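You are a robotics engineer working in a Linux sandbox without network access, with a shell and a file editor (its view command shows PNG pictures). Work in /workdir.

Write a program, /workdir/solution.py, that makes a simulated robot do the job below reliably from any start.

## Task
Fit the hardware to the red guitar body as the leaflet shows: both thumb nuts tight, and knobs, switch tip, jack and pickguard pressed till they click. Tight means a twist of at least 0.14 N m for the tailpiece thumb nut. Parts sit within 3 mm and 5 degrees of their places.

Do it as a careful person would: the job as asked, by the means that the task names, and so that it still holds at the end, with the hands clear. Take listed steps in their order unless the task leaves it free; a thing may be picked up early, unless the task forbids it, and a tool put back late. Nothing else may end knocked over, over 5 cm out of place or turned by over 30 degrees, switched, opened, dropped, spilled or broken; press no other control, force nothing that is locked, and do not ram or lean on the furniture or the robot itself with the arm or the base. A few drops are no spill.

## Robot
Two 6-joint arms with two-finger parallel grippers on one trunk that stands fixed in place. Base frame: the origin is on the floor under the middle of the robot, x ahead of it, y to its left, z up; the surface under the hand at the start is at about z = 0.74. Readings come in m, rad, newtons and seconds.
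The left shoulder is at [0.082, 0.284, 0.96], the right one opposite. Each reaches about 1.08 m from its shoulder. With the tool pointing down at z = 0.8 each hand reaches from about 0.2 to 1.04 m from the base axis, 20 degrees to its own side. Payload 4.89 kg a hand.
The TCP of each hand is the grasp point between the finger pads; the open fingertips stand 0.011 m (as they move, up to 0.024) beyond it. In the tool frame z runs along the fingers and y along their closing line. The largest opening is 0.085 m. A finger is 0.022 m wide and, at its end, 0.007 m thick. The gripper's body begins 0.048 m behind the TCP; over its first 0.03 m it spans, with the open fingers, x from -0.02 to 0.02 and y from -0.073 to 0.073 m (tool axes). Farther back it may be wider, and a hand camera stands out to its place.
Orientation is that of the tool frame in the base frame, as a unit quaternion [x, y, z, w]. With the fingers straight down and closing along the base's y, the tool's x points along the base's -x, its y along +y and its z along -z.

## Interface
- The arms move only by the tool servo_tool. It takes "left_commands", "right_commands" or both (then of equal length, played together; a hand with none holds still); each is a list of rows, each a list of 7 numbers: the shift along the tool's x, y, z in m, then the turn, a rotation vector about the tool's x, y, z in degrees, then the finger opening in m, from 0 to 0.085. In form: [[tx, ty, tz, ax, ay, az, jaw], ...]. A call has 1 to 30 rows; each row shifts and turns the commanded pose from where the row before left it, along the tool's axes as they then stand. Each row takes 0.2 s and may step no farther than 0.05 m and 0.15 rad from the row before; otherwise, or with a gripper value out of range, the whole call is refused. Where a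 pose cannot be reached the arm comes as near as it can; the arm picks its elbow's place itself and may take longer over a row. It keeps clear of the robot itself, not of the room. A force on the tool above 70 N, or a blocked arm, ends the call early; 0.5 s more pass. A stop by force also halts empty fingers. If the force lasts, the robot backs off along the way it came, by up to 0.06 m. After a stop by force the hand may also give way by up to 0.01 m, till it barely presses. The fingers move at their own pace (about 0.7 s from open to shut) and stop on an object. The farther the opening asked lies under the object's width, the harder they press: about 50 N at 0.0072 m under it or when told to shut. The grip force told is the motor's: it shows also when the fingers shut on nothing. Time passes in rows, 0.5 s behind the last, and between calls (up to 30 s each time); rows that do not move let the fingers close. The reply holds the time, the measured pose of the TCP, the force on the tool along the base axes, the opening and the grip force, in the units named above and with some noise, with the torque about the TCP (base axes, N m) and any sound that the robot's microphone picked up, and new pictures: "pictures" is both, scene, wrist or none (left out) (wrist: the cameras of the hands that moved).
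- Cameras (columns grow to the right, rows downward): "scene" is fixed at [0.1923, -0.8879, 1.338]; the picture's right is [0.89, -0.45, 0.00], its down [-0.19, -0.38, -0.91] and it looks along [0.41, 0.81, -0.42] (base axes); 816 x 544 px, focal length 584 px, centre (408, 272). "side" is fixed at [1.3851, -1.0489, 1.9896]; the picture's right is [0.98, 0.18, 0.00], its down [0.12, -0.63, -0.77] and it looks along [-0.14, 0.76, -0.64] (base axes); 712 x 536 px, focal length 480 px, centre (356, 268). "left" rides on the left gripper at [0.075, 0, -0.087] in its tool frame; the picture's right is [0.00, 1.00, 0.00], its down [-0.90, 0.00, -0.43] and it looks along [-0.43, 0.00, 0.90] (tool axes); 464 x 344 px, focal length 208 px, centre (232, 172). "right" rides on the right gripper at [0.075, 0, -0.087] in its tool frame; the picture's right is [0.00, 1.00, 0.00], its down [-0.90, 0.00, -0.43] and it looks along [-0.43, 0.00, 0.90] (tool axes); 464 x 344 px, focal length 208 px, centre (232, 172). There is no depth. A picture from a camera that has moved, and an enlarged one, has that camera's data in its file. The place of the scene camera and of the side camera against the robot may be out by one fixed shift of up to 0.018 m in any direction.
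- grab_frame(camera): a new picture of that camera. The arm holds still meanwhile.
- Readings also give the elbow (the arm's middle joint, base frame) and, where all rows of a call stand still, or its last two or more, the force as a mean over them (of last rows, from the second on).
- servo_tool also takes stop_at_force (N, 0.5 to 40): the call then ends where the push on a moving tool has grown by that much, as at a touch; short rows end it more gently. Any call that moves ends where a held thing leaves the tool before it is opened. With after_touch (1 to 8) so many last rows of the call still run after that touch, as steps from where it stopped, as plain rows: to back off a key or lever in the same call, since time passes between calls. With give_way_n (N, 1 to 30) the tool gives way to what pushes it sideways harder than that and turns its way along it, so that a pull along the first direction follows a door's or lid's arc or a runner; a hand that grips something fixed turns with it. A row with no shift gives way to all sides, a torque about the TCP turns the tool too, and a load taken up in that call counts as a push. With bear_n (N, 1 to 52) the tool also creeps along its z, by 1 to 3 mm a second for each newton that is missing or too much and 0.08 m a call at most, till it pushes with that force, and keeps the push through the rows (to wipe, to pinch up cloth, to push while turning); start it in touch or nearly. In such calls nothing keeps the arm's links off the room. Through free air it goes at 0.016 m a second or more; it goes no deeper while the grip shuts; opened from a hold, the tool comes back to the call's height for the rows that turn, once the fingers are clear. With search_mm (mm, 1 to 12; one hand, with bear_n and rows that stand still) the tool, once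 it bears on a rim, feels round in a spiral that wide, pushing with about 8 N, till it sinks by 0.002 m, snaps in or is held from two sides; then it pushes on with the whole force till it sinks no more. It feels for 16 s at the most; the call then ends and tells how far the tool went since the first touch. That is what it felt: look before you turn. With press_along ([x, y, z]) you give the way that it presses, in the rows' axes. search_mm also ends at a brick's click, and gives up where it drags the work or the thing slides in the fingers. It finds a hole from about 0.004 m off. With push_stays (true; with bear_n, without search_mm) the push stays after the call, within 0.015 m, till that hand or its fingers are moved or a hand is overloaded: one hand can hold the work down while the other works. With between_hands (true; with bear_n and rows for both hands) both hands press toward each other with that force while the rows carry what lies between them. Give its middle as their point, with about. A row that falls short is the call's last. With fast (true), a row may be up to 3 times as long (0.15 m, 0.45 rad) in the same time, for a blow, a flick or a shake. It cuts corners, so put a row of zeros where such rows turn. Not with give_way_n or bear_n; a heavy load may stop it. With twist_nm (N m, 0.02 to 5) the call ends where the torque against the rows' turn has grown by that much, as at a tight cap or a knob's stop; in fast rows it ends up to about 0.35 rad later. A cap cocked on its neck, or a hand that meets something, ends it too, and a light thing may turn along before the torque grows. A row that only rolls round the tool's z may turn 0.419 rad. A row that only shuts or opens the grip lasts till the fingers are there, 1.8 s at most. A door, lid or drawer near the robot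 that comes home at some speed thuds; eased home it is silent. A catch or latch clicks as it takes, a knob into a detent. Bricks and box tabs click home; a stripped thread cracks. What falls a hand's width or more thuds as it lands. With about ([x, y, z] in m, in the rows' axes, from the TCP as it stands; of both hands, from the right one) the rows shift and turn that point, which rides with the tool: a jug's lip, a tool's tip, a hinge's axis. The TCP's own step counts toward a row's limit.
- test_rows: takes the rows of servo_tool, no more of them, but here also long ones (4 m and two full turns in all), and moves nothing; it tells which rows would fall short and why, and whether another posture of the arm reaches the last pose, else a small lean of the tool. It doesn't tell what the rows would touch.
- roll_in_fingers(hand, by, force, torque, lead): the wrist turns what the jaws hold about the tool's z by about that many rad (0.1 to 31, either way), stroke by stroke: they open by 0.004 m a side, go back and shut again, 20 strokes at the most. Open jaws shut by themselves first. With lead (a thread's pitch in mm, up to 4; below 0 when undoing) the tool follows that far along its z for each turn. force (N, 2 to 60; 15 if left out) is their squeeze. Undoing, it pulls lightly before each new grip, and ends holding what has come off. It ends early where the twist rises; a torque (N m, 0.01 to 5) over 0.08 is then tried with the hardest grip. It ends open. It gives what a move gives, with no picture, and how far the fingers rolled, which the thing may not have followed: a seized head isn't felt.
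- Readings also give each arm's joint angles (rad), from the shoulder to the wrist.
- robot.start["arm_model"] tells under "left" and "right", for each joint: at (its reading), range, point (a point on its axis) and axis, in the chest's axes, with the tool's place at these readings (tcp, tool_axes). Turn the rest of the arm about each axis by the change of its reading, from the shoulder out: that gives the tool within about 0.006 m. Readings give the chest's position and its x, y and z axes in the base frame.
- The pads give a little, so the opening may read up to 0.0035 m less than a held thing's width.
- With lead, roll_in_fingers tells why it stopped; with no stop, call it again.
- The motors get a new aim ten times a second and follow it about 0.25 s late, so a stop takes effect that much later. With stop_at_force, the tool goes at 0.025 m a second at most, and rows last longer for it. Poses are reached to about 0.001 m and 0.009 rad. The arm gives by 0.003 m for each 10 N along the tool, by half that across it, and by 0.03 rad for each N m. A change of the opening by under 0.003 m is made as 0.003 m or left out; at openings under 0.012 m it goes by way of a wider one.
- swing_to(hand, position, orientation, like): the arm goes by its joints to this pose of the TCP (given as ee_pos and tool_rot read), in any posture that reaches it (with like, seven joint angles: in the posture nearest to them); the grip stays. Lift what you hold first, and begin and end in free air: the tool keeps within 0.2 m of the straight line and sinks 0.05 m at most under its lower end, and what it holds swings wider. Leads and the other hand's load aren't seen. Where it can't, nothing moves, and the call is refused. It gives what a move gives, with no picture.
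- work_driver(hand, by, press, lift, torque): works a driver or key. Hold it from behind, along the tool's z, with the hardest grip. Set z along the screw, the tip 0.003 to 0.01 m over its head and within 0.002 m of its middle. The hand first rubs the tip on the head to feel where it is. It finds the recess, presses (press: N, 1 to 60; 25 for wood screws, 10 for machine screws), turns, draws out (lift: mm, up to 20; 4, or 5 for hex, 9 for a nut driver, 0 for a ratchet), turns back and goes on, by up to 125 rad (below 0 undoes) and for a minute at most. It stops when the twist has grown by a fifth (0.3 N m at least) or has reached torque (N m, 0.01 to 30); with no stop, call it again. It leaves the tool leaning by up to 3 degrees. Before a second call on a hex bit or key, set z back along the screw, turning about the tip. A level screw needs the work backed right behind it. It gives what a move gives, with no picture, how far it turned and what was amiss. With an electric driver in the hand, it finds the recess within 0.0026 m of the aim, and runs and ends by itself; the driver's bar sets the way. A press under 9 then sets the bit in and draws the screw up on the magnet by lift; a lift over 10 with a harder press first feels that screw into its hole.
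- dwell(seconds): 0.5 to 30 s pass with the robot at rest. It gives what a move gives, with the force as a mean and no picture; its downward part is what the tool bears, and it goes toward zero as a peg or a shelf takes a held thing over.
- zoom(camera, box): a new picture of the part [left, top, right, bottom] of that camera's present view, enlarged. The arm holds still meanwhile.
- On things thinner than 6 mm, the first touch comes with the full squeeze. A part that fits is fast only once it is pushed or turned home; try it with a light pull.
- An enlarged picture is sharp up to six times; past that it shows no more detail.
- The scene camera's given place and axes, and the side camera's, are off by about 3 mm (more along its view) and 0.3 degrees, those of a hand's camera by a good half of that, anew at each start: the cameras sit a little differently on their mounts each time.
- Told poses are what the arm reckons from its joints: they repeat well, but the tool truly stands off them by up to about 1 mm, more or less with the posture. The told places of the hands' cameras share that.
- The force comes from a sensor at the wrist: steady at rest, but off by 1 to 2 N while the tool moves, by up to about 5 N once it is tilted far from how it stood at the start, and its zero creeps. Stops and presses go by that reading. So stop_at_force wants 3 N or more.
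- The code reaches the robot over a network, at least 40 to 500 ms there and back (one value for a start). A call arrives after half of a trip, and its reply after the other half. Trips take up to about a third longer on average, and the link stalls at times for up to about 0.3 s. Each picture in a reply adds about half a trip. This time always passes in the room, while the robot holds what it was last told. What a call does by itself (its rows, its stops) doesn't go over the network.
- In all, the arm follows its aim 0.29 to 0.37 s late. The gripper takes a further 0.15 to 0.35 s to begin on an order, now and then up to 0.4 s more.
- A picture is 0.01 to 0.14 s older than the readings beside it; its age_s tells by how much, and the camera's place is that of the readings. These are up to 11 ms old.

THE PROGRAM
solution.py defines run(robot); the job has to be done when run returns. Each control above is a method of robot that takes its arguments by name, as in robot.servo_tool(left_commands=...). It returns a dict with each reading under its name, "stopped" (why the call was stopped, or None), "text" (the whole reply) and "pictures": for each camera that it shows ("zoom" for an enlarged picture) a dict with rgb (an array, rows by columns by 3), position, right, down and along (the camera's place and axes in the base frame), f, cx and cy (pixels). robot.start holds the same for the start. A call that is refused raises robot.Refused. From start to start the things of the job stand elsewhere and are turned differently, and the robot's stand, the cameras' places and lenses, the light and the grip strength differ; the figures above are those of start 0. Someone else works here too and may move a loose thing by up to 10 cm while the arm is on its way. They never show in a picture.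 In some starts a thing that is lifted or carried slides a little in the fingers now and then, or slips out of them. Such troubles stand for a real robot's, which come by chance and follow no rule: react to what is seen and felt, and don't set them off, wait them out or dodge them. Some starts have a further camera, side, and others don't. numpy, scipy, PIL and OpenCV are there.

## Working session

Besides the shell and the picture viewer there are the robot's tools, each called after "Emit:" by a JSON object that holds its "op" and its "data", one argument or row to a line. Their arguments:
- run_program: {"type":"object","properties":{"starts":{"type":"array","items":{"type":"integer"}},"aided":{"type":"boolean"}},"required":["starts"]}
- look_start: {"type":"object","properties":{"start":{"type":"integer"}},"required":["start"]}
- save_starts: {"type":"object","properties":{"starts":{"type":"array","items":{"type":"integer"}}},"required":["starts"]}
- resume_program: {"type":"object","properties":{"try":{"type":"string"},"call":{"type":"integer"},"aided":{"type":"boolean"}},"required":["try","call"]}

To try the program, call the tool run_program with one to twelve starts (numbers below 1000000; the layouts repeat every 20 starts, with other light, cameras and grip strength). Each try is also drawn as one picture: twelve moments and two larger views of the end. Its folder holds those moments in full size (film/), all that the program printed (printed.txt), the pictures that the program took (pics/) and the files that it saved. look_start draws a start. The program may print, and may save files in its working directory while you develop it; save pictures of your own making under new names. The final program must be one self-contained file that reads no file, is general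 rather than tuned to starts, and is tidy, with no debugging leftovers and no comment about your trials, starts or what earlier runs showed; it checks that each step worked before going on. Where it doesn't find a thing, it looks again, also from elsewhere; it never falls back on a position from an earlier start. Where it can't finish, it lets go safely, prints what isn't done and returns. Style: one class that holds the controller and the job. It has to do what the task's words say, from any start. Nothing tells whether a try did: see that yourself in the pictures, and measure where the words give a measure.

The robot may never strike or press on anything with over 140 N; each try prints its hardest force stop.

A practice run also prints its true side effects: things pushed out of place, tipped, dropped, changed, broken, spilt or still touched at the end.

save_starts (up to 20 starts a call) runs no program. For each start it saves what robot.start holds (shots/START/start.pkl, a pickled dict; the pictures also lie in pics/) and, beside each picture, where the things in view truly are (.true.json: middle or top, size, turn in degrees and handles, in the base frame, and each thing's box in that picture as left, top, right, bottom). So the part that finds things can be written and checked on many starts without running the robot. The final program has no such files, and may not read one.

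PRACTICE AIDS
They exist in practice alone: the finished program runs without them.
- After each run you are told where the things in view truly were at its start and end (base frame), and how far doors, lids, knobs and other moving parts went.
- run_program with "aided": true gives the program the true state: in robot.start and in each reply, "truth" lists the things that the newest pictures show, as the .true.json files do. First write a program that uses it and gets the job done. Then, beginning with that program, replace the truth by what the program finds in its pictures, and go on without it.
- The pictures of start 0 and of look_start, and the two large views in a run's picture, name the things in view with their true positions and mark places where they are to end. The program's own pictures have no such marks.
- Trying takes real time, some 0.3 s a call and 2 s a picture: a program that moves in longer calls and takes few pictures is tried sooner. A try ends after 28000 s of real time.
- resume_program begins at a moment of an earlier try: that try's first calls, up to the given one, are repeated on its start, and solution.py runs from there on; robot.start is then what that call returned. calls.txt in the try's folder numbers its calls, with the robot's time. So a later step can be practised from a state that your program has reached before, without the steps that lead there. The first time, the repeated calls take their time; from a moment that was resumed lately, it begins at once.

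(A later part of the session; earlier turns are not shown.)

```bash
cd /workdir && cat mk.sh && ls && wc -l src/*.py && ls runs | tail -20
```

```text
#!/bin/bash
# usage: mk.sh [dev tail]
cd /workdir
if [ -n "$1" ]; then cat src/[a-y]_*.py dev/devbase.py dev/$1.py > solution.py; else cat src/*.py > solution.py; fi
python3 -m py_compile solution.py && wc -l solution.py
__pycache__
dev
mk.sh
pics
runs
shots
solution.py
src
start0
view
   198 src/a_geom.py
   151 src/b_draw.py
   279 src/c_parts.py
   269 src/d_robot.py
   100 src/e_fit.py
   381 src/f_find.py
   367 src/g_plan.py
   540 src/h_steps.py
   143 src/i_job.py
     4 src/z_run.py
  2432 total
034_start403
034_start408
034_start419
035_start408
035_start419
036_start420
036_start422
036_start423
036_start425
036_start428
036_start439
037_start431
037_start441
037_start444
037_start446
037_start452
037_start456
039_start223
039_start437
039_start441
```

```bash
cd /workdir && cat dev/y6.py && sed -n 1,143p src/i_job.py && sed -n 80,95p runs/039_start441/calls.txt | cut -c1-200
```

```text
def run(robot):
    j=resumed(robot,'039_start441',88)
    drive(j,lambda:j.persist(j.advance,j.steps[0]))

    # ------------------------------------------------------------ the job

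    def offsets(self, step, pose):
        """How far a pose lies from the step's seat: sideways, upward and in degrees."""
        seat = self.seat_of(step)
        shift = pose[:3, 3] - seat[:3, 3]
        leans = [np.degrees(np.linalg.norm(rotvec((seat[:3, :3] @ same).T @ pose[:3, :3]))) for same in step.kind.turns]
        lean = angle(pose[:3, 2], seat[:3, 2]) if step.kind.round else min(leans)
        return np.linalg.norm(shift[:2]), shift[2], lean

    def sits_right(self, step, pose):
        aside, above, lean = self.offsets(step, pose)
        return aside < 2 * MM and above < (1.5 if step.kind.screws else 2.5) * MM and lean < 4.5

    def drive_home(self, step, pose):
        """Screws a nut down, or presses a part till it clicks."""
        if step.kind.screws:
            step.fast = self.tighten(step.hand, pose[:3, 3], jammed=step.fast)
            return
        for point in step.kind.press_points:
            self.press(step.hand, place(pose, point))
            if step.fast:
                return

    def finish(self, step):
        """Checks what lies on the step's seat and drives it home; a part that sits badly is noted as loose."""
        kind = step.kind
        for tries_left in (3, 2, 1, 0):
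            pose = self.examine(step)
            if pose is None:
                self.lose(kind, (self.body @ step.placed)[:3, 3])
                step.placed = None
                raise RuntimeError(f"the {kind.name} is not on its seat")
            aside, above, lean = self.offsets(step, pose)
            step.fast |= not kind.screws and (not kind.clicks or (tries_left < 2 and above < 0.7 * MM))
            if step.fast and self.sits_right(step, pose):
                step.fitted = pose
                return
            entered = aside < 2.5 * MM and lean < 12 and above < (kind.entry - 2.5 * kind.clicks) * MM
            if not (tries_left and entered and (kind.clicks or kind.screws)):
                break
            self.drive_home(step, self.body @ pose)
        step.placed = None
        self.note(kind, self.body @ pose)
        raise RuntimeError(f"the {kind.name} does not sit right")

    def holder(self):
        return next((hand for hand in HANDS if self.held[hand]), None)

    def advance(self, step):
        """Takes the step's part one move on: into the fingers, the other hand, onto the board or onto its seat."""
        hand = self.holder()
        if self.body_doubted:
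            self.look_for_body(hand or HANDS[0])
        elif hand:
            held = self.held[hand]
            onward = {"seat": self.insert, "pass": self.pass_over}.get(held.aim)
            if not (onward and held.tries < 2 and onward(hand, step)):
                self.set_down(hand, step)
        elif step.placed is not None:
            self.finish(step)
        else:
            part = self.choose_part(step)
            plan = self.plan(part, step, self.inspect(part))
            if plan and (self.tries_at(part) % 6 < 5 or self.on_body(part.pose[:3, 3])):
                self.pick(part, plan)
            elif not self.push(part):
                self.make_room(part, step)
        return step.fitted is not None

    def recover(self):
        """After trouble: notes a part that has left the fingers, and gets the hands into free air."""
        for hand in HANDS:
            held, tool = self.held[hand], self.tool(hand)
            if held:
                self.set_jaw(hand, 0.0)
                if self.is_empty(hand):
                    self.held[hand] = None
                    self.lose(held.kind, tool[:3, 3])
            if self.room_on_way(hand, tool[None])[0] < 0.015:
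                self.servo(hand, self.line(tool, shifted(tool, 0.03 * UP), 6 * MM), rest=1)

    def persist(self, action, *arguments):
        """Repeats an action, recovering from its troubles, till it tells that it is done or hope is gone."""
        troubles = self.vain_searches = self.detours = 0
        self.tried_grips.clear()
        self.map_ground()
        while troubles + self.detours < 40 and self.vain_searches < 6:
            try:
                if action(*arguments):
                    return True
            except TROUBLES as trouble:
                troubles += 1
                self.report(trouble)
                with contextlib.suppress(*TROUBLES):
                    self.recover()
        return False

    @staticmethod
    def report(trouble):
        print(f"Trying again: {trouble}.")

    def open_steps(self):
        return [step for step in self.steps if step.fitted is None]

    def fit_all(self):
        return all(self.persist(self.advance, step) for step in self.open_steps())

    def review(self):
        """Looks the guitar over, half by half, and reopens each step whose part is no longer in its place."""
        if self.body_doubted:
            self.look_for_body(HANDS[0])
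        for side in (1, -1):
            middle = place(self.body, (0.068 * side - 0.012, -0.025, 0))
            views = self.look_round(self.nearest_hand(middle), middle, 0.085)
            self.refit_body(views)
            for step in self.steps:
                if step.fitted is not None and (step.seat[0, 3] + 0.012) * side > 0 and not self.is_there(step, views):
                    step.placed, step.fitted = step.fitted, None
        return True

    def is_there(self, step, views):
        share, pose = self.fit_on_seat(step.kind, self.body @ step.fitted, self.among_fittings(step, views))
        return step.fast and share > 0.45 and self.sits_right(step, inverse(self.body) @ pose)

    def stand_clear(self):
        """Sets down what is still held and takes both hands out of the way."""
        if self.holder():
            self.set_down(self.holder(), self.open_steps()[0])
        for hand in HANDS:
            self.park(hand)
        return True

    def work(self):
        if self.take_bearings():
            for reviews_left in (2, 1, 0):
                if not (self.open_steps() and self.fit_all() and reviews_left):
                    break
                self.persist(self.review)
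            self.persist(self.stand_clear)
        undone = ", ".join(step.kind.name for step in self.open_steps())
        print(f"Not fitted: {undone}." if undone else "All the hardware is fitted.")
80 99.7 s zoom
81 101.8 s servo_tool
82 101.9 s zoom
83 104.4 s servo_tool
84 104.5 s zoom
85 106.7 s servo_tool
86 106.7 s zoom
87 108.9 s servo_tool
88 108.9 s zoom
89 115.2 s servo_tool
90 115.2 s zoom
91 115.3 s zoom
92 115.5 s zoom
93 115.6 s zoom
94 115.8 s zoom
95 115.9 s zoom
```

```bash
cd /workdir && cat src/f_find.py
```

```text
    # ------------------------------------------------------------ searching pictures

    def edge_pixels(self, view):
        """The picture's edges: their pixels, their directions and how clear they are."""
        image = self.smoothed(view, 1).astype(np.float32)
        dx, dy = (cv2.Sobel(image, cv2.CV_32F, *order) / 4 for order in ((1, 0), (0, 1)))
        xx, xy, yy = (dx * dx).sum(axis=2), (dx * dy).sum(axis=2), (dy * dy).sum(axis=2)
        slope = np.sqrt((xx + yy) / (0.25 + np.linalg.norm(image, axis=2) / 300))
        heading = np.arctan2(2 * xy, xx - yy) / 2
        across = np.dstack([np.cos(heading), np.sin(heading)])
        pixels = np.indices(slope.shape)[::-1].transpose(1, 2, 0) + 0.5
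        ridge = (slope > 8) & (slope >= sample(slope, pixels + across)) & (slope > sample(slope, pixels - across))
        return pixels[ridge], across[ridge][:, ::-1] * [1, -1], slope[ridge] ** 2 / (slope[ridge] ** 2 + 14 ** 2)

    def chart(self, views, middle, half, grain):
        """Lays the edges of pictures taken from one place out on the level square round middle.

        The chart has a layer of edge evidence for each of eight directions.
        """
        size, corner = int(2 * half / grain), middle[:2] - half
        layers, seen = np.zeros((8, size, size), np.uint8), np.zeros((size, size), np.uint8)
        for view in views:
            border = np.array([(0, 0), (1, 0), (1, 1), (0, 1)]) * view.rgb.shape[1::-1]
            outline = ((on_level(view, border, middle[2])[:, :2] - corner) / grain).clip(-9999, 9999)
            cv2.fillPoly(seen, [outline[:, ::-1].astype(np.int32)], 1)
            pixels, along, clear = view.edges = view.edges or self.edge_pixels(view)
            points = on_level(view, pixels, middle[2])[:, :2]
            cells = np.floor((points - corner) / grain).astype(int)
            layer = direction_layer(on_level(view, pixels + along, middle[2])[:, :2] - points)
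            inside = ((cells >= 0) & (cells < size)).all(axis=1)
            np.maximum.at(layers, (layer[inside], *cells[inside].T), (255 * clear[inside]).astype(np.uint8))
        for layer in layers:
            layer[:] = np.max([share * cv2.dilate(layer, np.ones((width, width), np.uint8))
                               for share, width in ((1, 1), (0.85, 3), (0.45, 5))], axis=0)
        layers = np.maximum(layers, ndimage.maximum_filter1d(layers, 3, axis=0, mode="wrap") // 4 * 3)
        busy = 0.4 * layers.mean(axis=0)
        for layer in layers:
            layer[:] = np.rint(LEVELS * np.where(seen, (layer - busy) / 222, 0.2).clip(0, 1))
        return SimpleNamespace(eye=views[0].pose[:3, 3], level=middle[2], corner=corner, grain=grain, layers=layers)

    def colours(self, view, points):
        """The colours that a picture shows at a grid of points, balanced so that the board is a middle grey."""
        return sample(self.smoothed(view, 1), project(view, points)) * self.balance[view.hand]

    def colour_map(self, views, ground):
        """The colours that pictures show at a grid of points, and which of the points they show."""
        rgb, seen = np.zeros(ground.shape, np.float32), np.zeros(ground.shape[:2], bool)
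        for view in views:
            pixels = project(view, ground)
            inside = ((pixels > 0) & (pixels < view.rgb.shape[1::-1])).all(axis=2)
            rgb[inside] = self.colours(view, ground)[inside]
            seen |= inside
        return rgb, seen

    def erase_known(self, view):
        """Drops the picture's edges that belong to things already found, so that they mislead no more."""
        known = np.zeros(view.rgb.shape[:2], np.uint8)

        def outline(points):
            return project(view, points).clip(-9999, 9999).astype(np.int32)

        for points in [self.clutter["stand"][::7]] + [place(part.pose, part.kind.corners) for part in self.loose]:
            cv2.fillConvexPoly(known, cv2.convexHull(outline(points)), 1)
        cv2.polylines(known, [outline(place(self.bench, at_height(BOARD_OUTLINE, BOARD_LEVEL / MM) * MM))], True, 1)
        known = cv2.dilate(known | cord_coloured(view.rgb * self.balance[view.hand]), np.ones((5, 5), np.uint8))
        edges = view.edges or self.edge_pixels(view)
        view.edges = tuple(column[known[tuple(edges[0].astype(int).T[::-1])] == 0] for column in edges)

    @staticmethod
    def outlines(kind, sights):
        """For each direction of sight, in the part's axes, evenly spread points of the edges that show."""
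        nearest = (sights @ SIGHTS.T).argmax(axis=1)
        for k in set(nearest) - set(kind.outlines):
            index = visible_edges(kind.model, (0.25 + 3 * kind.radius) * SIGHTS[k])
            run = np.cumsum(kind.model.length[index])
            kind.outlines[k] = index[np.searchsorted(run, (np.arange(PROBES) + 0.5) / PROBES * run[-1])]
        return np.array([kind.outlines[k] for k in nearest])

    def match_outlines(self, kind, chart, rotations, centres):
        """Edge evidence for the part in each attitude, at each shift within a window round its centre."""
        index = self.outlines(kind, np.einsum("nij,ni->nj", rotations, unit(chart.eye - centres)))
        rays = kind.model.points[index] @ rotations.transpose(0, 2, 1) + (centres - chart.eye)[:, None]
        tangents = kind.model.tangents[index] @ rotations.transpose(0, 2, 1)
        layer = direction_layer(tangents[..., :2] - rays[..., :2] * tangents[..., 2:] / rays[..., 2:])
        points = chart.eye[:2] + rays[..., :2] * (chart.level - chart.eye[2]) / rays[..., 2:]
        cells = np.floor((points - chart.corner) / chart.grain).astype(int) - WINDOW // 2
        windows = np.lib.stride_tricks.sliding_window_view(chart.layers, (WINDOW, WINDOW), axis=(1, 2))
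        cells = cells.clip(0, windows.shape[1] - 1)
        total = np.zeros((len(rotations), WINDOW, WINDOW), np.uint8)
        for k in range(PROBES):
            total += windows[layer[:, k], cells[:, k, 0], cells[:, k, 1]]
        return total

    def best_matches(self, kind, charts, spot, rotations, count=1):
        """The best few (evidence, pose) of a part that rests on the spot's level, in the window round it."""
        centres = spot - (rotations[:, 2] @ kind.corners.T).min(axis=1)[:, None] * UP
        evidence = np.zeros((len(rotations), WINDOW, WINDOW), np.uint16)
        for chart in charts:
            evidence += self.match_outlines(kind, chart, rotations, centres)
            peaks = evidence.reshape(len(rotations), -1).max(axis=1)
            keep = np.argsort(-peaks)[:max(len(peaks) // 4, 12 * count)]
            evidence, rotations, centres = evidence[keep], rotations[keep], centres[keep]
        matches = []
        for grid, rotation, centre in zip(evidence, rotations, centres):
            if len(matches) < count and all(unlike(kind, rotation, pose[:3, :3]) for _, pose in matches):
                shift = (np.array(np.unravel_index(grid.argmax(), grid.shape)) - WINDOW // 2) * charts[0].grain
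                matches.append((grid.max() / (LEVELS * PROBES * len(charts)),
                                frame(centre + np.r_[shift, 0], rotation)))
        return matches

    def floors(self, point, radius):
        """The levels on which a part at this place may rest."""
        heights = self.terrain.ground[self.cells(point + radius * SIGHTS[::5])]
        levels, counts = np.unique(heights.round(3), return_counts=True)
        return levels[counts > 2]

    @staticmethod
    def shows(view, point):
        pixel = project(view, point)
        return bool(((pixel > 0) & (pixel < view.rgb.shape[1::-1])).all())

    def has_colour(self, kind, pose, views):
        """Whether the part's main body shows in its kind's colour, the more leniently the longer it is sought."""
        shape = kind.model.solids[0]
        corners = shape.corners[np.linspace(0, len(shape.corners) - 1, 24).astype(int)]
        points = place(pose, shape.centre + 0.65 * (corners - shape.centre))
        colours = [self.colours(view, point[None, None]) for view in views for point in points
                   if self.shows(view, point)]
        slack = self.vain_searches * np.array([[-1], [1]]) * (20, 0.06, 0.05)
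        return bool(colours) and bool(coloured(np.median(colours, axis=0), *(kind.colour + slack))[0, 0])

    def shade(self, view, points):
        return np.log(self.colours(view, points).mean(axis=2) + 20)

    def banding(self, pose, view):
        """How strongly the tailpiece's upper face shows in bands, as its domed top does and its underside doesn't."""
        face = place(pose, level_grid((-0.028, -0.006), (0.028, 0.0062), 0.4 * MM, 5.7 * MM))
        return np.median(np.ptp(signal.detrend(cv2.blur(self.shade(view, face), (15, 1)), axis=0), axis=0))

    def scalloping(self, pose, view):
        """How much a nut's stripes change toward the rim at its +z, as they do where the flutes run out at its top."""
        around = np.radians(heading_of(place(inverse(pose), view.pose[:3, 3])) + np.arange(-50, 51))
        ring = 10.6 * np.c_[np.cos(around), np.sin(around)]
        shade = self.shade(view, place(pose, np.array([at_height(ring, z) for z in np.arange(2, 6, 0.15)]) * MM))
        stripes = shade - cv2.blur(shade, (15, 1))
        plain = unit(stripes[:5].mean(axis=0))
        return np.log((stripes - np.outer(stripes @ plain, plain)).std(axis=1).max() + 1e-6)

    def studding(self, pose, view):
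        """Above zero if a pickup's face at +z shows its row of pole pieces, below if it is plain, zero if unseen."""
        if angle(place(inverse(pose), view.pose[:3, 3]) - 13 * MM * UP, UP) > 78:
            return 0.0
        patches = lattice((-3.5, -3.5, 13), (3.5, 3.5, 13), 0.35) + STRINGS[:, None, None] * (1, 0, 0)
        row, *beside = (np.median(self.shade(view, place(pose, (patches + (0, y, 0)) * MM)).std(axis=1)) + 0.005
                        for y in (0, 9.5, -9.5))
        return np.log(row / np.mean(beside) / 2)

    def right_way_up(self, kind, pose, views, expected):
        """Tells top from bottom for the parts whose outline is much the same both ways.

        A nut that lies flat shows no difference, and is taken to have its top on the expected side.
        """
        poses = (pose, flipped(pose))
        if kind.name.endswith("pickup"):
            return max(poses, key=lambda one: sum(self.studding(one, view) for view in views))
        if kind.name == "tailpiece" and abs(pose[2, 2]) > 0.8:
            overturned, upright = sorted(poses, key=lambda one: one[2, 2])
            return upright if np.median([self.banding(upright, view) for view in views]) > 0.15 else overturned
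        if kind.screws and abs(pose[2, 2]) < 0.5:
            return max(poses, key=lambda one: sum(self.scalloping(one, view) for view in views))
        return max(poses, key=lambda one: one[:3, 2] @ expected) if kind.screws else pose

    def footing(self, kind, pose):
        """How far the part floats over the ground, and how far its middle overhangs the points it rests on."""
        points = place(pose, kind.skin)
        least, most = (points[:, 2] - ground[self.cells(points)] for ground in self.terrain.ground_limits[::-1])
        gap = np.clip(0, np.partition(least, 3)[3], np.partition(most, 3)[3])
        contacts = cv2.convexHull((points[least < gap + 1.5 * MM, :2] / MM).astype(np.float32))
        return gap, max(-cv2.pointPolygonTest(contacts, tuple(pose[:2, 3] / MM), True), 0) * MM

    def rate(self, kind, pose, views):
        """A sighting: a pose weighed by the edges that it explains and by how likely a part is to lie so."""
        share, length = self.agreement(kind.model, pose, views)
        length *= len(views) / len({view.pose[:3, 3].round(2).tobytes() for view in views})
        gap, overhang = self.footing(kind, pose)
        doubt = min(max(abs(gap) - 2.5 * MM, 0) / 0.03, 0.15) + min(overhang / 0.04, 0.1)
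        doubt += kind.upright_bias * min(1 - pose[2, 2], 1.5)
        return SimpleNamespace(kind=kind, pose=pose, share=share, sure=False,
                               rating=(share - 0.3) * min(length / kind.edge_length, 1.25) ** 0.75 - doubt)

    def best_stations(self, stations, point):
        """The numbers of the nearest three places from which a picture shows the point."""
        showing = [k for k, views in enumerate(stations) if any(self.shows(view, point) for view in views)]
        return sorted(showing, key=lambda k: np.linalg.norm(stations[k][0].pose[:3, 3] - point))[:3]

    @staticmethod
    def rocked(kind, pose):
        """The poses that a long part takes as either end is raised or lowered."""
        axis = unit(np.cross(UP, pose[:3, 0]))
        pivots = [frame(place(pose, (end * kind.radius, 0, 0))) for end in (0.8, -0.8)]
        return [pivot @ frame(rotation=spin(axis * np.radians(degrees))) @ inverse(pivot) @ pose
                for pivot in pivots for degrees in (4, -4, 8, -8)]

    def refine(self, kind, seeds, views, spreads=(6, 6, 2, 5, 5, 10)):
        """Fits each seed to the pictures and returns the best sighting."""
        poses = [self.fit(kind.model, seed, views, (2.5, 1.5, 0.9, 0.6), (seed, np.eye(3), spreads)) for seed in seeds]
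        return max((self.rate(kind, pose, views) for pose in poses), key=lambda one: one.rating)

    def identify(self, kind, stations, point, spread=0.0):
        """The best sighting of a part of this kind near the point, or as much farther off as spread, or None."""
        stations = [[view for view in stations[k]
                     if any(self.shows(view, point + kind.radius * sight) for sight in SIGHTS[::10])]
                    for k in self.best_stations(stations, point)]
        charts = [self.chart(views, point, kind.radius + spread + 0.03, 0.8 * MM) for views in stations]
        spots = [np.r_[spot, level] for spot in lattice(point[:2] - spread, point[:2] + spread, 0.025)
                 for level in self.floors(np.r_[spot, 0], kind.radius)]
        views, seeds = sum(stations, []), []
        for rotations, count in ((kind.upright, 1), (kind.likely, 2), (kind.possible, 4)):
            matches = [match for spot in spots for match in self.best_matches(kind, charts, spot, rotations, count)]
            seeds += [pose for _, pose in sorted(matches, key=lambda match: -match[0])[:count * (2 if spread else 1)]]
        best, flat = self.refine(kind, seeds, views), self.refine(kind, seeds[:1], views, (6, 6, 1, 0.2, 0.2, 10))
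        if not kind.round and 0.36 < best.share < GOOD_FIT:
            best = self.refine(kind, [best.pose, *self.rocked(kind, best.pose)], views)
        flat.rating += 0.04
        best = max(best, flat, key=lambda one: one.rating)
        return best if best.share > 0.42 and best.rating > 0.04 and self.has_colour(kind, best.pose, views) else None

    def candidates(self, kind, stations, matches, tried):
        """Yields the vacant places not tried yet that look like this kind of part, the likeliest first."""
        mistaken = [point for other, point in self.mistaken if other is kind]
        for evidence, pose in sorted(matches, key=lambda match: -match[0]):
            point = pose[:3, 3]
            views = sum((stations[k] for k in self.best_stations(stations, point)), [])
            if (evidence > 0.33 and all(np.linalg.norm(point - other) > 0.016 for other in tried + mistaken)
                    and self.is_vacant(kind, pose, 10 * MM) and self.has_colour(kind, pose, views)):
                tried.append(point)
                yield point

    def is_vacant(self, kind, pose, tolerance):
        """Whether a part could lie so without cutting deeply into anything on the map."""
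        points = place(pose, kind.skin)
        cells = self.cells(points)
        depth = np.maximum(self.terrain.things[cells] - 2 * MM, self.terrain.ground[cells] - tolerance) - points[:, 2]
        return (depth > 0).mean() < 0.2 + 0.06 * self.vain_searches

    def on_body(self, point):
        return self.terrain.ground[self.cells(point)] > self.bench[2, 3] - 0.01

    def may_lie(self, kind, point):
        """A part is looked for on the body only if one of its kind was lost there."""
        near = kind is self.lost.kind and np.linalg.norm((point - self.lost.point)[:2]) < 0.12
        return near or not self.on_body(point)

    def rough_matches(self, kind, spots):
        """Yields the best match at each spot for each level on which the part may rest there."""
        for spot, charts in spots:
            levels = self.floors(spot, max(kind.radius, 0.02))
            for level in levels if kind is self.lost.kind else levels[levels < self.bench[2, 3] - 0.01]:
                rotations = kind.propped if level < levels[-1] else kind.likely
                for evidence, pose in self.best_matches(kind, charts, np.r_[spot[:2], level], rotations):
                    if self.may_lie(kind, pose[:3, 3]):
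                        yield evidence, pose

    def busy_spots(self, stations, spots):
        """Pairs each of the spots at which edges show with the charts that show it best."""
        charts = [self.chart(views, np.r_[views[0].pose[:2, 3] + (0.15, 0), spots[0, 2]], 0.42, 1.3 * MM)
                  for views in stations]
        paired = [(spot, [charts[k] for k in self.best_stations(stations, spot)]) for spot in spots
                  if self.terrain.near[self.cells(spot)] < self.bench[2, 3] + 0.03]
        return [(spot, chosen) for spot, chosen in paired if any(self.has_edges(chart, spot) for chart in chosen)]

    def find_parts(self, stations, spots):
        """Looks round the spots for all things that are not accounted for, the plain cases first."""
        tried = {name: [] for name in self.kinds}
        for extra in (1, 3, 8):
            self.assign(CLEAR)
            kinds = [kind for kind in self.kinds.values() if self.missing(kind) and (kind.grips or extra < 8)]
            if extra > 1:
                for view in sum(stations, []):
                    self.erase_known(view)
            busy = self.busy_spots(stations, spots) if kinds else []
            for kind in kinds:
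                points = self.candidates(kind, stations, list(self.rough_matches(kind, busy)), tried[kind.name])
                found = [self.identify(kind, stations, point)
                         for point in itertools.islice(points, self.missing(kind) + extra)]
                self.sightings += [one for one in found if one and self.may_lie(kind, one.pose[:3, 3])]
        self.assign()

    @staticmethod
    def weight(sighting):
        return sighting.sure + sighting.share + sighting.rating + 0.3 * sighting.kind.edge_length

    def assign(self, least=0.0):
        """Picks the best sightings that go together as the loose things on the table."""
        self.loose = []
        self.map_terrain()
        for one in sorted(self.sightings, key=self.weight, reverse=True):
            wanted = self.wanted(one.kind) > sum(part.kind is one.kind for part in self.loose)
            if one.sure or (wanted and one.rating > least and self.is_vacant(one.kind, one.pose, 6 * MM)):
                self.loose.append(one)
                self.map_terrain()

    @staticmethod
    def has_edges(chart, spot):
        row, column = ((spot[:2] - chart.corner) / chart.grain).astype(int)
        return (chart.layers[:, max(row - 28, 0):row + 28, max(column - 28, 0):column + 28] >= LEVELS - 1).sum() > 20

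    def wanted(self, kind):
        """How many of this kind may still lie about."""
        count = sum(step.kind is kind and step.fitted is None for step in self.steps) if kind.grips else 8
        return count - sum(held.kind is kind for held in self.held.values() if held)

    def missing(self, kind):
        """How many of this kind have not been seen clearly."""
        clear = sum(part.kind is kind and part.rating > CLEAR for part in self.loose)
        return max(self.wanted(kind) - clear, 0)

    def find_cords(self, stations, spots):
        """Points on the patch cords: the strong colours that all stations show on the bare table."""
        ground = level_grid(spots.min(axis=0) - 0.1, spots.max(axis=0) + 0.1, 2 * MM,
                            self.bench[2, 3] + TABLE_LEVEL + 5 * MM)
        colours, seen = zip(*[self.colour_map(views, ground) for views in stations])
        votes = sum(ndimage.binary_dilation(cord_coloured(rgb)) for rgb in colours)
        points = ground[votes >= np.maximum(np.sum(seen, axis=0), 2)]
        return points[self.terrain.far[self.cells(points)] < points[:, 2] + 0.003]

    def find_large(self, kind, views, spots, rotations):
        """The best (share, pose) for a large thing that stands at one of the spots."""
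        middle = (spots.min(axis=0) + spots.max(axis=0)) / 2
        charts = [self.chart([view], middle, np.abs(spots - middle).max() + 0.3, 2.2 * MM) for view in views]
        matches = [match for spot in spots for match in self.best_matches(kind, charts, spot, rotations)]
        seeds = [pose for _, pose in sorted(matches, key=lambda match: -match[0])[:4]]
        return self.best_fit(kind.model, seeds, views, (8, 5, 3, 2, 1.2), (20, 20, 8, 0.2, 0.2, 5))

    def find_body(self, views):
        """Finds the body at the largest red patch of the pictures; tells whether it is there."""
        ground = level_grid((0.3, -0.5), (1.25, 0.5), 4 * MM, TABLE_HEIGHT - TABLE_LEVEL)
        rgb = self.colour_map(views, ground)[0]
        redness = rgb[..., 0] / (rgb[..., 1:].max(axis=2) + 20)
        labels, count = ndimage.label(ndimage.binary_opening(redness > np.quantile(redness, 0.9), iterations=3))
        if not count:
            return False
        centre = ground[labels == 1 + np.bincount(labels[labels > 0] - 1).argmax()].mean(axis=0)
        spots = centre + lattice((-0.06, -0.06, 0), (0.06, 0.06, 0), 0.06)
        body = shape_of("body", body_drawing(), 2.0, corners=np.zeros((1, 3)))
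        share, pose = self.find_large(body, views, spots, bar_attitudes((0,), (0,), 1.5, 360))
        if share > 0.4:
            self.body = pose
        return share > 0.4

    def find_stand(self, views):
        """Finds the leaflet's stand behind the board and returns points all over it, or None."""
        spots = place(self.bench, at_height(lattice((-0.13, 0.2), (0.13, 0.32), 0.065), TABLE_LEVEL + 3 * MM))
        rotations = np.array([self.bench[:3, :3] @ turn("z", yaw) for yaw in range(-35, 36)])
        share, pose = self.find_large(shape_of("stand", stand_drawing(110), 4.0), views, spots, rotations)
        if share < 0.35:
            return None
        ground = lattice((-0.213, -0.003), (0.213, 0.195), 2.5 * MM)
        return place(pose, np.c_[ground, np.minimum(0.012 + ground[:, 1] * np.tan(np.radians(63)), 0.27)])

    def balance_colours(self, views):
        """Takes each camera's colour cast and brightness from the bare board."""
        spots = self.board_spots()
        bare = spots[self.terrain.ground_limits[1][self.cells(spots)] < spots[:, 2] + 1 * MM]
        for view in views:
            rgb, seen = self.colour_map([view], bare[None])
            self.balance[view.hand] *= GREY / np.median(rgb[seen], axis=0)

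    def find_bench(self, views):
        """Finds the board under the body and the stand behind it; tells whether they are there."""
        prior = (levelled(self.body), np.eye(3), (20, 20, 0.1, 0.01, 0.01, 5))
        board = edge_model(board_drawing(), 4.0)
        self.bench = levelled(self.fit(board, prior[0], views, (16, 10, 6, 3, 2, 1.2), prior))
        self.map_ground()
        self.balance_colours(views)
        stand = self.find_stand(views)
        if stand is not None:
            self.clutter["stand"] = stand
            self.map_terrain()
        return stand is not None
```

Emit:
{"op": "resume_program", "data": {
  "try": "039_start441",
  "call": 88
}}

```text
start 441: the program ran to its end; ended at 227 s after 88 calls; force stops 0; side effects: none; picture: runs/040_start441/film.png
truly, at the start (base frame, m): cream bar pickup middle [0.772, 0.317, 0.761], turned -165.0 degrees; black bar pickup middle [0.924, 0.267, 0.752], turned 90.0 degrees; six-saddle bridge middle [0.549, -0.007, 0.754], turned -153.0 degrees; stop tailpiece middle [0.571, 0.372, 0.754], turned -79.0 degrees; control plate middle [0.83, -0.325, 0.764], turned -90.0 degrees; amber control knob middle [0.767, -0.296, 0.757], turned -40.0 degrees; amber control knob middle [0.963, -0.266, 0.748], turned -92.0 degrees; amber control knob middle [0.87, -0.421, 0.748], turned 171.0 degrees; tailpiece thumb nut middle [0.547, 0.128, 0.75], turned 13.0 degrees; tailpiece thumb nut middle [0.575, 0.319, 0.754], turned 119.0 degrees; switch tip middle [0.584, -0.145, 0.755], turned 92.0 degrees; output jack cup middle [0.721, -0.31, 0.762], turned 6.0 degrees; raised pickguard middle [0.619, -0.417, 0.753], turned 48.0 degrees; half-size guitar body middle [0.734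, -0.005, 0.779], turned -90.0 degrees; guitar work board middle [0.715, -0.01, 0.752], turned -90.0 degrees
truly, at the end (base frame, m): cream bar pickup middle [0.772, 0.317, 0.761], turned -165.0 degrees; black bar pickup middle [0.736, 0.004, 0.784], turned 90.0 degrees; six-saddle bridge middle [0.549, -0.007, 0.754], turned -153.0 degrees; stop tailpiece middle [0.571, 0.372, 0.754], turned -79.0 degrees; control plate middle [0.83, -0.325, 0.764], turned -90.0 degrees; amber control knob middle [0.767, -0.296, 0.757], turned -40.0 degrees; amber control knob middle [0.963, -0.266, 0.748], turned -92.0 degrees; amber control knob middle [0.87, -0.421, 0.748], turned 171.0 degrees; tailpiece thumb nut middle [0.547, 0.128, 0.75], turned 13.0 degrees; tailpiece thumb nut middle [0.575, 0.319, 0.754], turned 119.0 degrees; switch tip middle [0.585, -0.143, 0.755], turned 73.0 degrees; output jack cup middle [0.721, -0.31, 0.762], turned 6.0 degrees; raised pickguard middle [0.619, -0.417, 0.753], turned 48.0 degrees; half-size guitar body middle [0.734, -0.005, 0.779], turned -90.0 degrees; guitar work board middle [0.715, -0.01, 0.752], turned -90.0 degrees; guitar hardware leaflet middle [1.039, -0.006, 0.873], turned -94.0 degrees
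fitted 1 cpu 37 MB 369
```

```bash
cd /workdir && cat runs/040_start441/log.txt | cut -c1-160 | tail -30; ./mk.sh && cp solution.py dev/final_v3.py && awk 'length>120' solution.py | wc -l && grep -n -i -E "truth|open\(|pickle|print\(|debug|start [0-9]|trial" solution.py; python3 -m pyflakes solution.py 2>/dev/null | head
```

```text
[130 133s] SURVEY ['left'] 23s black pickup [1007.  264.  751.] t0 0.72/0.46; tailpiece [571. 372. 755.] t0 0.68/0.48; cream pickup [772. 316. 762.] t0 0.61/0.3
[136 163s] inspect black pickup [1004.3  263.8  753.3] tilt 0.2 share 0.81 rating 0.55 
[136 163s] plan seat left cost 11.0 lean 45 grip lean 45 width 34.3 spread 48.0 in hand [-15.6   0.   49.5] [  -0. -135.   -0.] t 0
[139 168s]   last look 0.78
[151 188s]   held 0.64  [0.4 0.2 0.2] [ 0.5 -0.3 -0.3] w 33.9
[158 200s]   body 0.88 [ 0.2 -0.4  0.2] [ 0.  -0.1  0.1]
[159 200s]   held 0.64  [ 0.3 -0.2 -0. ] [0.5 0.5 0.1] w 33.9
[162 206s]     over [-0.  -0.  17.5] F [-2.6  1.2 -1.3] w 33.9
[163 208s]     felt [-0.6 -0.  13.2] F [-3.7  1.  -1.6] w 33.9
[164 213s]     felt [-0.8  0.3  2.1] F [-10.    3.8   6.8] w 33.9
[166 216s]     let go F [-3.8  1.8  4.2] w 33.9 sprang [0.  0.1 0. ]
[176 226s]   body 0.80 [ 0.5 -0.4 -0.3] [ 0. -0.  0.]
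[176 226s] EXAM black pickup ok share 0.85 aside 0.4 above 0.1 lean 0.5  
2432 solution.py
0
2387:        print(f"Trying again: {trouble}.")
2428:        print(f"Not fitted: {undone}." if undone else "All the hardware is fitted.")
```

Emit:
{"op": "run_program", "data": {
  "starts": [461,459,443,433,435,430]
}}

```text
start 461: the program ran to its end; ended at 1690 s after 931 calls; force stops 0; side effects: none; picture: runs/041_start461/film.png
truly, at the start (base frame, m): cream bar pickup middle [0.772, 0.317, 0.761], turned -165.0 degrees; black bar pickup middle [0.924, 0.267, 0.752], turned 90.0 degrees; six-saddle bridge middle [0.549, -0.007, 0.754], turned -153.0 degrees; stop tailpiece middle [0.571, 0.372, 0.754], turned -79.0 degrees; control plate middle [0.83, -0.325, 0.764], turned -90.0 degrees; amber control knob middle [0.767, -0.296, 0.757], turned -40.0 degrees; amber control knob middle [0.963, -0.266, 0.748], turned -92.0 degrees; amber control knob middle [0.87, -0.421, 0.748], turned 171.0 degrees; tailpiece thumb nut middle [0.547, 0.128, 0.75], turned 13.0 degrees; tailpiece thumb nut middle [0.575, 0.319, 0.754], turned 119.0 degrees; switch tip middle [0.584, -0.145, 0.755], turned 92.0 degrees; output jack cup middle [0.721, -0.31, 0.762], turned 6.0 degrees; raised pickguard middle [0.619, -0.417, 0.753], turned 48.0 degrees; blue patch plug middle [0.805, 0.432, 0.747], turned -90.0 degrees; guitar work board middle [0.715, -0.01, 0.752], turned -90.0 degrees; half-size guitar body middle [0.734, -0.005, 0.779], turned -90.0 degrees
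truly, at the end (base frame, m): cream bar pickup middle [0.735, -0.085, 0.784], turned -90.0 degrees; black bar pickup middle [0.734, 0.005, 0.784], turned 90.0 degrees; six-saddle bridge middle [0.734, 0.045, 0.798], turned 90.0 degrees; stop tailpiece middle [0.733, 0.089, 0.795], turned -90.0 degrees; control plate middle [0.645, 0.07, 0.788], turned -90.0 degrees; amber control knob middle [0.644, 0.115, 0.799], turned 2.0 degrees; amber control knob middle [0.645, 0.082, 0.799], turned -79.0 degrees; amber control knob middle [0.645, 0.049, 0.799], turned -36.0 degrees; tailpiece thumb nut middle [0.693, 0.089, 0.806], turned -16.0 degrees; tailpiece thumb nut middle [0.775, 0.09, 0.806], turned 98.0 degrees; switch tip middle [0.645, 0.02, 0.803], turned 65.0 degrees; output jack cup middle [0.713, 0.143, 0.783], turned 16.0 degrees; raised pickguard middle [0.664, -0.074, 0.788], turned -89.0 degrees
Trying again: the left hand was stopped: stopped in row 6 (left hand): the held thing left the tool; the commanded pose is now the measured one.
Trying again: the right hand was stopped: stopped in row 6 (right hand): the held thing left the tool; the commanded pose is now the measured one.
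All the hardware is fitted.

start 459: the program ran to its end; ended at 1795 s after 893 calls; force stops 0; side effects: none; picture: runs/041_start459/film.png
truly, at the start (base frame, m): cream bar pickup middle [1.033, 0.335, 0.752], turned 180.0 degrees; black bar pickup middle [0.817, 0.293, 0.761], turned -64.0 degrees; six-saddle bridge middle [0.607, 0.131, 0.755], turned -132.0 degrees; stop tailpiece middle [0.63, 0.358, 0.754], turned -73.0 degrees; control plate middle [0.88, -0.275, 0.764], turned -90.0 degrees; amber control knob middle [0.993, -0.252, 0.748], turned 89.0 degrees; amber control knob middle [0.817, -0.261, 0.757], turned 141.0 degrees; amber control knob middle [0.778, -0.373, 0.75], turned 12.0 degrees; tailpiece thumb nut middle [0.757, 0.433, 0.754], turned -40.0 degrees; tailpiece thumb nut middle [0.591, 0.262, 0.745], turned -32.0 degrees; switch tip middle [0.591, -0.09, 0.746], turned 108.0 degrees; output jack cup middle [0.775, -0.184, 0.762], turned 59.0 degrees; raised pickguard middle [0.62, -0.201, 0.753], turned 158.0 degrees; guitar work board middle [0.765, 0.04, 0.752], turned -90.0 degrees; half-size guitar body middle [0.784, 0.045, 0.779], turned -90.0 degrees
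truly, at the end (base frame, m): cream bar pickup middle [0.785, -0.035, 0.784], turned -90.0 degrees; black bar pickup middle [0.785, 0.055, 0.784], turned -90.0 degrees; six-saddle bridge middle [0.785, 0.095, 0.798], turned -90.0 degrees; stop tailpiece middle [0.784, 0.139, 0.795], turned -90.0 degrees; control plate middle [0.695, 0.119, 0.788], turned -90.0 degrees; amber control knob middle [0.695, 0.131, 0.799], turned 98.0 degrees; amber control knob middle [0.695, 0.164, 0.799], turned 159.0 degrees; amber control knob middle [0.695, 0.098, 0.799], turned 140.0 degrees; tailpiece thumb nut middle [0.743, 0.139, 0.806], turned -83.0 degrees; tailpiece thumb nut middle [0.825, 0.139, 0.806], turned -46.0 degrees; switch tip middle [0.695, 0.069, 0.803], turned 3.0 degrees; output jack cup middle [0.764, 0.193, 0.783], turned 15.0 degrees; raised pickguard middle [0.714, -0.024, 0.788], turned -90.0 degrees
Trying again: the fingers missed the pickguard.
All the hardware is fitted.

start 443: the program ran to its end; ended at 2144 s after 1032 calls; force stops 1, the hardest at 70 N; side effects: none; picture: runs/041_start443/film.png
truly, at the start (base frame, m): cream bar pickup middle [1.013, 0.284, 0.752], turned -59.0 degrees; black bar pickup middle [0.822, 0.363, 0.761], turned -23.0 degrees; six-saddle bridge middle [0.694, 0.259, 0.755], turned -76.0 degrees; stop tailpiece middle [0.625, 0.16, 0.754], turned 1.0 degrees; control plate middle [0.935, -0.294, 0.763], turned 178.0 degrees; amber control knob middle [0.81, -0.265, 0.757], turned -90.0 degrees; amber control knob middle [0.841, -0.332, 0.757], turned 92.0 degrees; amber control knob middle [0.774, -0.421, 0.752], turned 7.0 degrees; tailpiece thumb nut middle [0.64, 0.343,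 0.754], turned -77.0 degrees; tailpiece thumb nut middle [0.595, 0.388, 0.75], turned 88.0 degrees; switch tip middle [0.951, -0.357, 0.746], turned -90.0 degrees; output jack cup middle [0.613, -0.143, 0.762], turned -90.0 degrees; raised pickguard middle [0.608, -0.357, 0.753], turned -59.0 degrees; guitar work board middle [0.765, -0.01, 0.752], turned -90.0 degrees; half-size guitar body middle [0.784, -0.005, 0.779], turned -90.0 degrees
truly, at the end (base frame, m): cream bar pickup middle [0.785, -0.086, 0.784], turned -90.0 degrees; black bar pickup middle [0.785, 0.004, 0.784], turned -90.0 degrees; six-saddle bridge middle [0.785, 0.045, 0.798], turned -90.0 degrees; stop tailpiece middle [0.785, 0.089, 0.795], turned 90.0 degrees; control plate middle [0.695, 0.069, 0.788], turned -90.0 degrees; amber control knob middle [0.695, 0.114, 0.799], turned -67.0 degrees; amber control knob middle [0.695, 0.081, 0.799], turned 153.0 degrees; amber control knob middle [0.695, 0.048, 0.799], turned 143.0 degrees; tailpiece thumb nut middle [0.826, 0.089, 0.806], turned -104.0 degrees; tailpiece thumb nut middle [0.744, 0.088, 0.806], turned 71.0 degrees; switch tip middle [0.695, 0.019, 0.803], turned 137.0 degrees; output jack cup middle [0.764, 0.143, 0.783], turned -45.0 degrees; raised pickguard middle [0.714, -0.075, 0.788], turned -90.0 degrees
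Trying again: the right hand cannot reach its goal.
Trying again: the right hand was stopped: stopped in row 5 (right hand): the held thing left the tool; the commanded pose is now the measured one.
All the hardware is fitted.

start 433: the program ran to its end; ended at 1518 s after 781 calls; force stops 0; side effects: none; picture: runs/041_start433/film.png
truly, at the start (base frame, m): cream bar pickup middle [0.858, 0.184, 0.761], turned 96.0 degrees; black bar pickup middle [0.843, 0.287, 0.761], turned -147.0 degrees; six-saddle bridge middle [0.646, 0.17, 0.755], turned -118.0 degrees; stop tailpiece middle [0.544, 0.135, 0.752], turned -154.0 degrees; control plate middle [0.886, -0.365, 0.763], turned -1.0 degrees; amber control knob middle [0.76, -0.315, 0.757], turned -90.0 degrees; amber control knob middle [0.76, -0.375, 0.757], turned -90.0 degrees; amber control knob middle [0.719, -0.39, 0.757], turned -150.0 degrees; tailpiece thumb nut middle [0.663, 0.243, 0.754], turned 33.0 degrees; tailpiece thumb nut middle [0.592, 0.315, 0.754], turned -11.0 degrees; switch tip middle [0.619, -0.442, 0.755], turned 98.0 degrees; output jack cup middle [0.569, -0.086, 0.762], turned 137.0 degrees; raised pickguard middle [0.6, -0.32, 0.758], turned -85.0 degrees; half-size guitar body middle [0.734, -0.055, 0.779], turned -90.0 degrees; guitar work board middle [0.715, -0.06, 0.752], turned -90.0 degrees; blue patch plug middle [0.805, 0.382, 0.747], turned -90.0 degrees
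truly, at the end (base frame, m): cream bar pickup middle [0.735, -0.135, 0.784], turned 90.0 degrees; black bar pickup middle [0.735, -0.044, 0.784], turned -90.0 degrees; six-saddle bridge middle [0.735, -0.004, 0.798], turned -90.0 degrees; stop tailpiece middle [0.734, 0.04, 0.795], turned -90.0 degrees; control plate middle [0.646, 0.021, 0.788], turned -90.0 degrees; amber control knob middle [0.646, 0.066, 0.799], turned -66.0 degrees; amber control knob middle [0.645, 0.0, 0.799], turned -12.0 degrees; amber control knob middle [0.646, 0.033, 0.799], turned -98.0 degrees; tailpiece thumb nut middle [0.694, 0.04, 0.806], turned -1.0 degrees; tailpiece thumb nut middle [0.776, 0.04, 0.806], turned -36.0 degrees; switch tip middle [0.645, -0.029, 0.803], turned 115.0 degrees; output jack cup middle [0.715, 0.094, 0.783], turned 135.0 degrees; raised pickguard middle [0.664, -0.123, 0.788], turned -90.0 degrees
All the hardware is fitted.

start 435: the program ran to its end; ended at 1811 s after 934 calls; force stops 0; side effects: none; picture: runs/041_start435/film.png
truly, at the start (base frame, m): cream bar pickup middle [0.888, 0.227, 0.759], turned -98.0 degrees; black bar pickup middle [0.871, 0.32, 0.761], turned 73.0 degrees; six-saddle bridge middle [0.589, 0.261, 0.755], turned 175.0 degrees; stop tailpiece middle [0.706, 0.26, 0.754], turned -31.0 degrees; control plate middle [0.83, -0.375, 0.764], turned -90.0 degrees; amber control knob middle [0.782, -0.369, 0.757], turned 25.0 degrees; amber control knob middle [0.889, -0.358, 0.75], turned 95.0 degrees; amber control knob middle [0.597, -0.472, 0.748], turned 10.0 degrees; tailpiece thumb nut middle [0.635, 0.196, 0.754], turned -158.0 degrees; tailpiece thumb nut middle [0.729, 0.17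, 0.754], turned 175.0 degrees; switch tip middle [0.568, -0.303, 0.755], turned 77.0 degrees; output jack cup middle [0.751, -0.474, 0.753], turned 110.0 degrees; raised pickguard middle [0.664, -0.392, 0.757], turned 97.0 degrees; blue patch plug middle [0.805, 0.382, 0.747], turned -90.0 degrees; half-size guitar body middle [0.734, -0.055, 0.779], turned -90.0 degrees; blue patch plug middle [0.805, 0.424, 0.747], turned -90.0 degrees
truly, at the end (base frame, m): cream bar pickup middle [0.735, -0.135, 0.784], turned -90.0 degrees; black bar pickup middle [0.735, -0.045, 0.784], turned 90.0 degrees; six-saddle bridge middle [0.735, -0.005, 0.798], turned -90.0 degrees; stop tailpiece middle [0.734, 0.039, 0.795], turned -90.0 degrees; control plate middle [0.646, 0.02, 0.788], turned -90.0 degrees; amber control knob middle [0.646, 0.032, 0.799], turned 82.0 degrees; amber control knob middle [0.646, -0.001, 0.799], turned -96.0 degrees; amber control knob middle [0.646, 0.065, 0.799], turned 141.0 degrees; tailpiece thumb nut middle [0.776, 0.039, 0.806], turned 179.0 degrees; tailpiece thumb nut middle [0.694, 0.039, 0.806], turned -160.0 degrees; switch tip middle [0.646, -0.03, 0.803], turned -63.0 degrees; output jack cup middle [0.715, 0.093, 0.783], turned 135.0 degrees; raised pickguard middle [0.664, -0.124, 0.788], turned -90.0 degrees
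Trying again: the cream pickup is not where it was expected.
All the hardware is fitted.

start 430: the program ran to its end; ended at 1773 s after 886 calls; force stops 0; side effects: none; picture: runs/041_start430/film.png
truly, at the start (base frame, m): cream bar pickup middle [0.864, 0.251, 0.761], turned -53.0 degrees; black bar pickup middle [0.857, 0.357, 0.761], turned -132.0 degrees; six-saddle bridge middle [0.645, 0.242, 0.755], turned -89.0 degrees; stop tailpiece middle [0.589, 0.327, 0.754], turned -30.0 degrees; control plate middle [0.83, -0.325, 0.764], turned -90.0 degrees; amber control knob middle [0.938, -0.301, 0.748], turned 142.0 degrees; amber control knob middle [0.76, -0.325, 0.757], turned -90.0 degrees; amber control knob middle [0.68, -0.33, 0.757], turned -87.0 degrees; tailpiece thumb nut middle [0.689, 0.283, 0.754], turned 50.0 degrees; tailpiece thumb nut middle [0.727, 0.239, 0.754], turned -166.0 degrees; switch tip middle [0.638, -0.24, 0.755], turned -41.0 degrees; output jack cup middle [0.702, -0.405, 0.762], turned -43.0 degrees; raised pickguard middle [0.573, -0.287, 0.757], turned -101.0 degrees; blue patch plug middle [0.805, 0.432, 0.747], turned -90.0 degrees
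truly, at the end (base frame, m): cream bar pickup middle [0.735, -0.085, 0.784], turned -89.0 degrees; black bar pickup middle [0.733, 0.005, 0.784], turned -89.0 degrees; six-saddle bridge middle [0.733, 0.045, 0.798], turned -89.0 degrees; stop tailpiece middle [0.732, 0.089, 0.795], turned -89.0 degrees; control plate middle [0.643, 0.068, 0.788], turned -89.0 degrees; amber control knob middle [0.644, 0.047, 0.799], turned -151.0 degrees; amber control knob middle [0.643, 0.113, 0.799], turned -65.0 degrees; amber control knob middle [0.643, 0.08, 0.799], turned -79.0 degrees; tailpiece thumb nut middle [0.773, 0.09, 0.806], turned -104.0 degrees; tailpiece thumb nut middle [0.691, 0.089, 0.806], turned 161.0 degrees; switch tip middle [0.644, 0.018, 0.803], turned -36.0 degrees; output jack cup middle [0.712, 0.143, 0.783], turned 15.0 degrees; raised pickguard middle [0.664, -0.075, 0.788], turned -89.0 degrees
Trying again: the control plate does not sit right.
All the hardware is fitted.
```

```bash
cd /workdir && cmp solution.py dev/final_v3.py && for s in 461 459 443 433 435 430; do echo == $s; ls runs/041_start$s | tr '\n' ' '; echo; cat runs/041_start$s/printed.txt; done
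```

```text
== 461
calls.txt film film.png pics printed.txt solution.py 
Trying again: the left hand was stopped: stopped in row 6 (left hand): the held thing left the tool; the commanded pose is now the measured one.
Trying again: the right hand was stopped: stopped in row 6 (right hand): the held thing left the tool; the commanded pose is now the measured one.
All the hardware is fitted.
== 459
calls.txt film film.png pics printed.txt solution.py 
Trying again: the fingers missed the pickguard.
All the hardware is fitted.
== 443
calls.txt film film.png pics printed.txt solution.py 
Trying again: the right hand cannot reach its goal.
Trying again: the right hand was stopped: stopped in row 5 (right hand): the held thing left the tool; the commanded pose is now the measured one.
All the hardware is fitted.
== 433
calls.txt film film.png pics printed.txt solution.py 
All the hardware is fitted.
== 435
calls.txt film film.png pics printed.txt solution.py 
Trying again: the cream pickup is not where it was expected.
All the hardware is fitted.
== 430
calls.txt film film.png pics printed.txt solution.py 
Trying again: the control plate does not sit right.
All the hardware is fitted.
```

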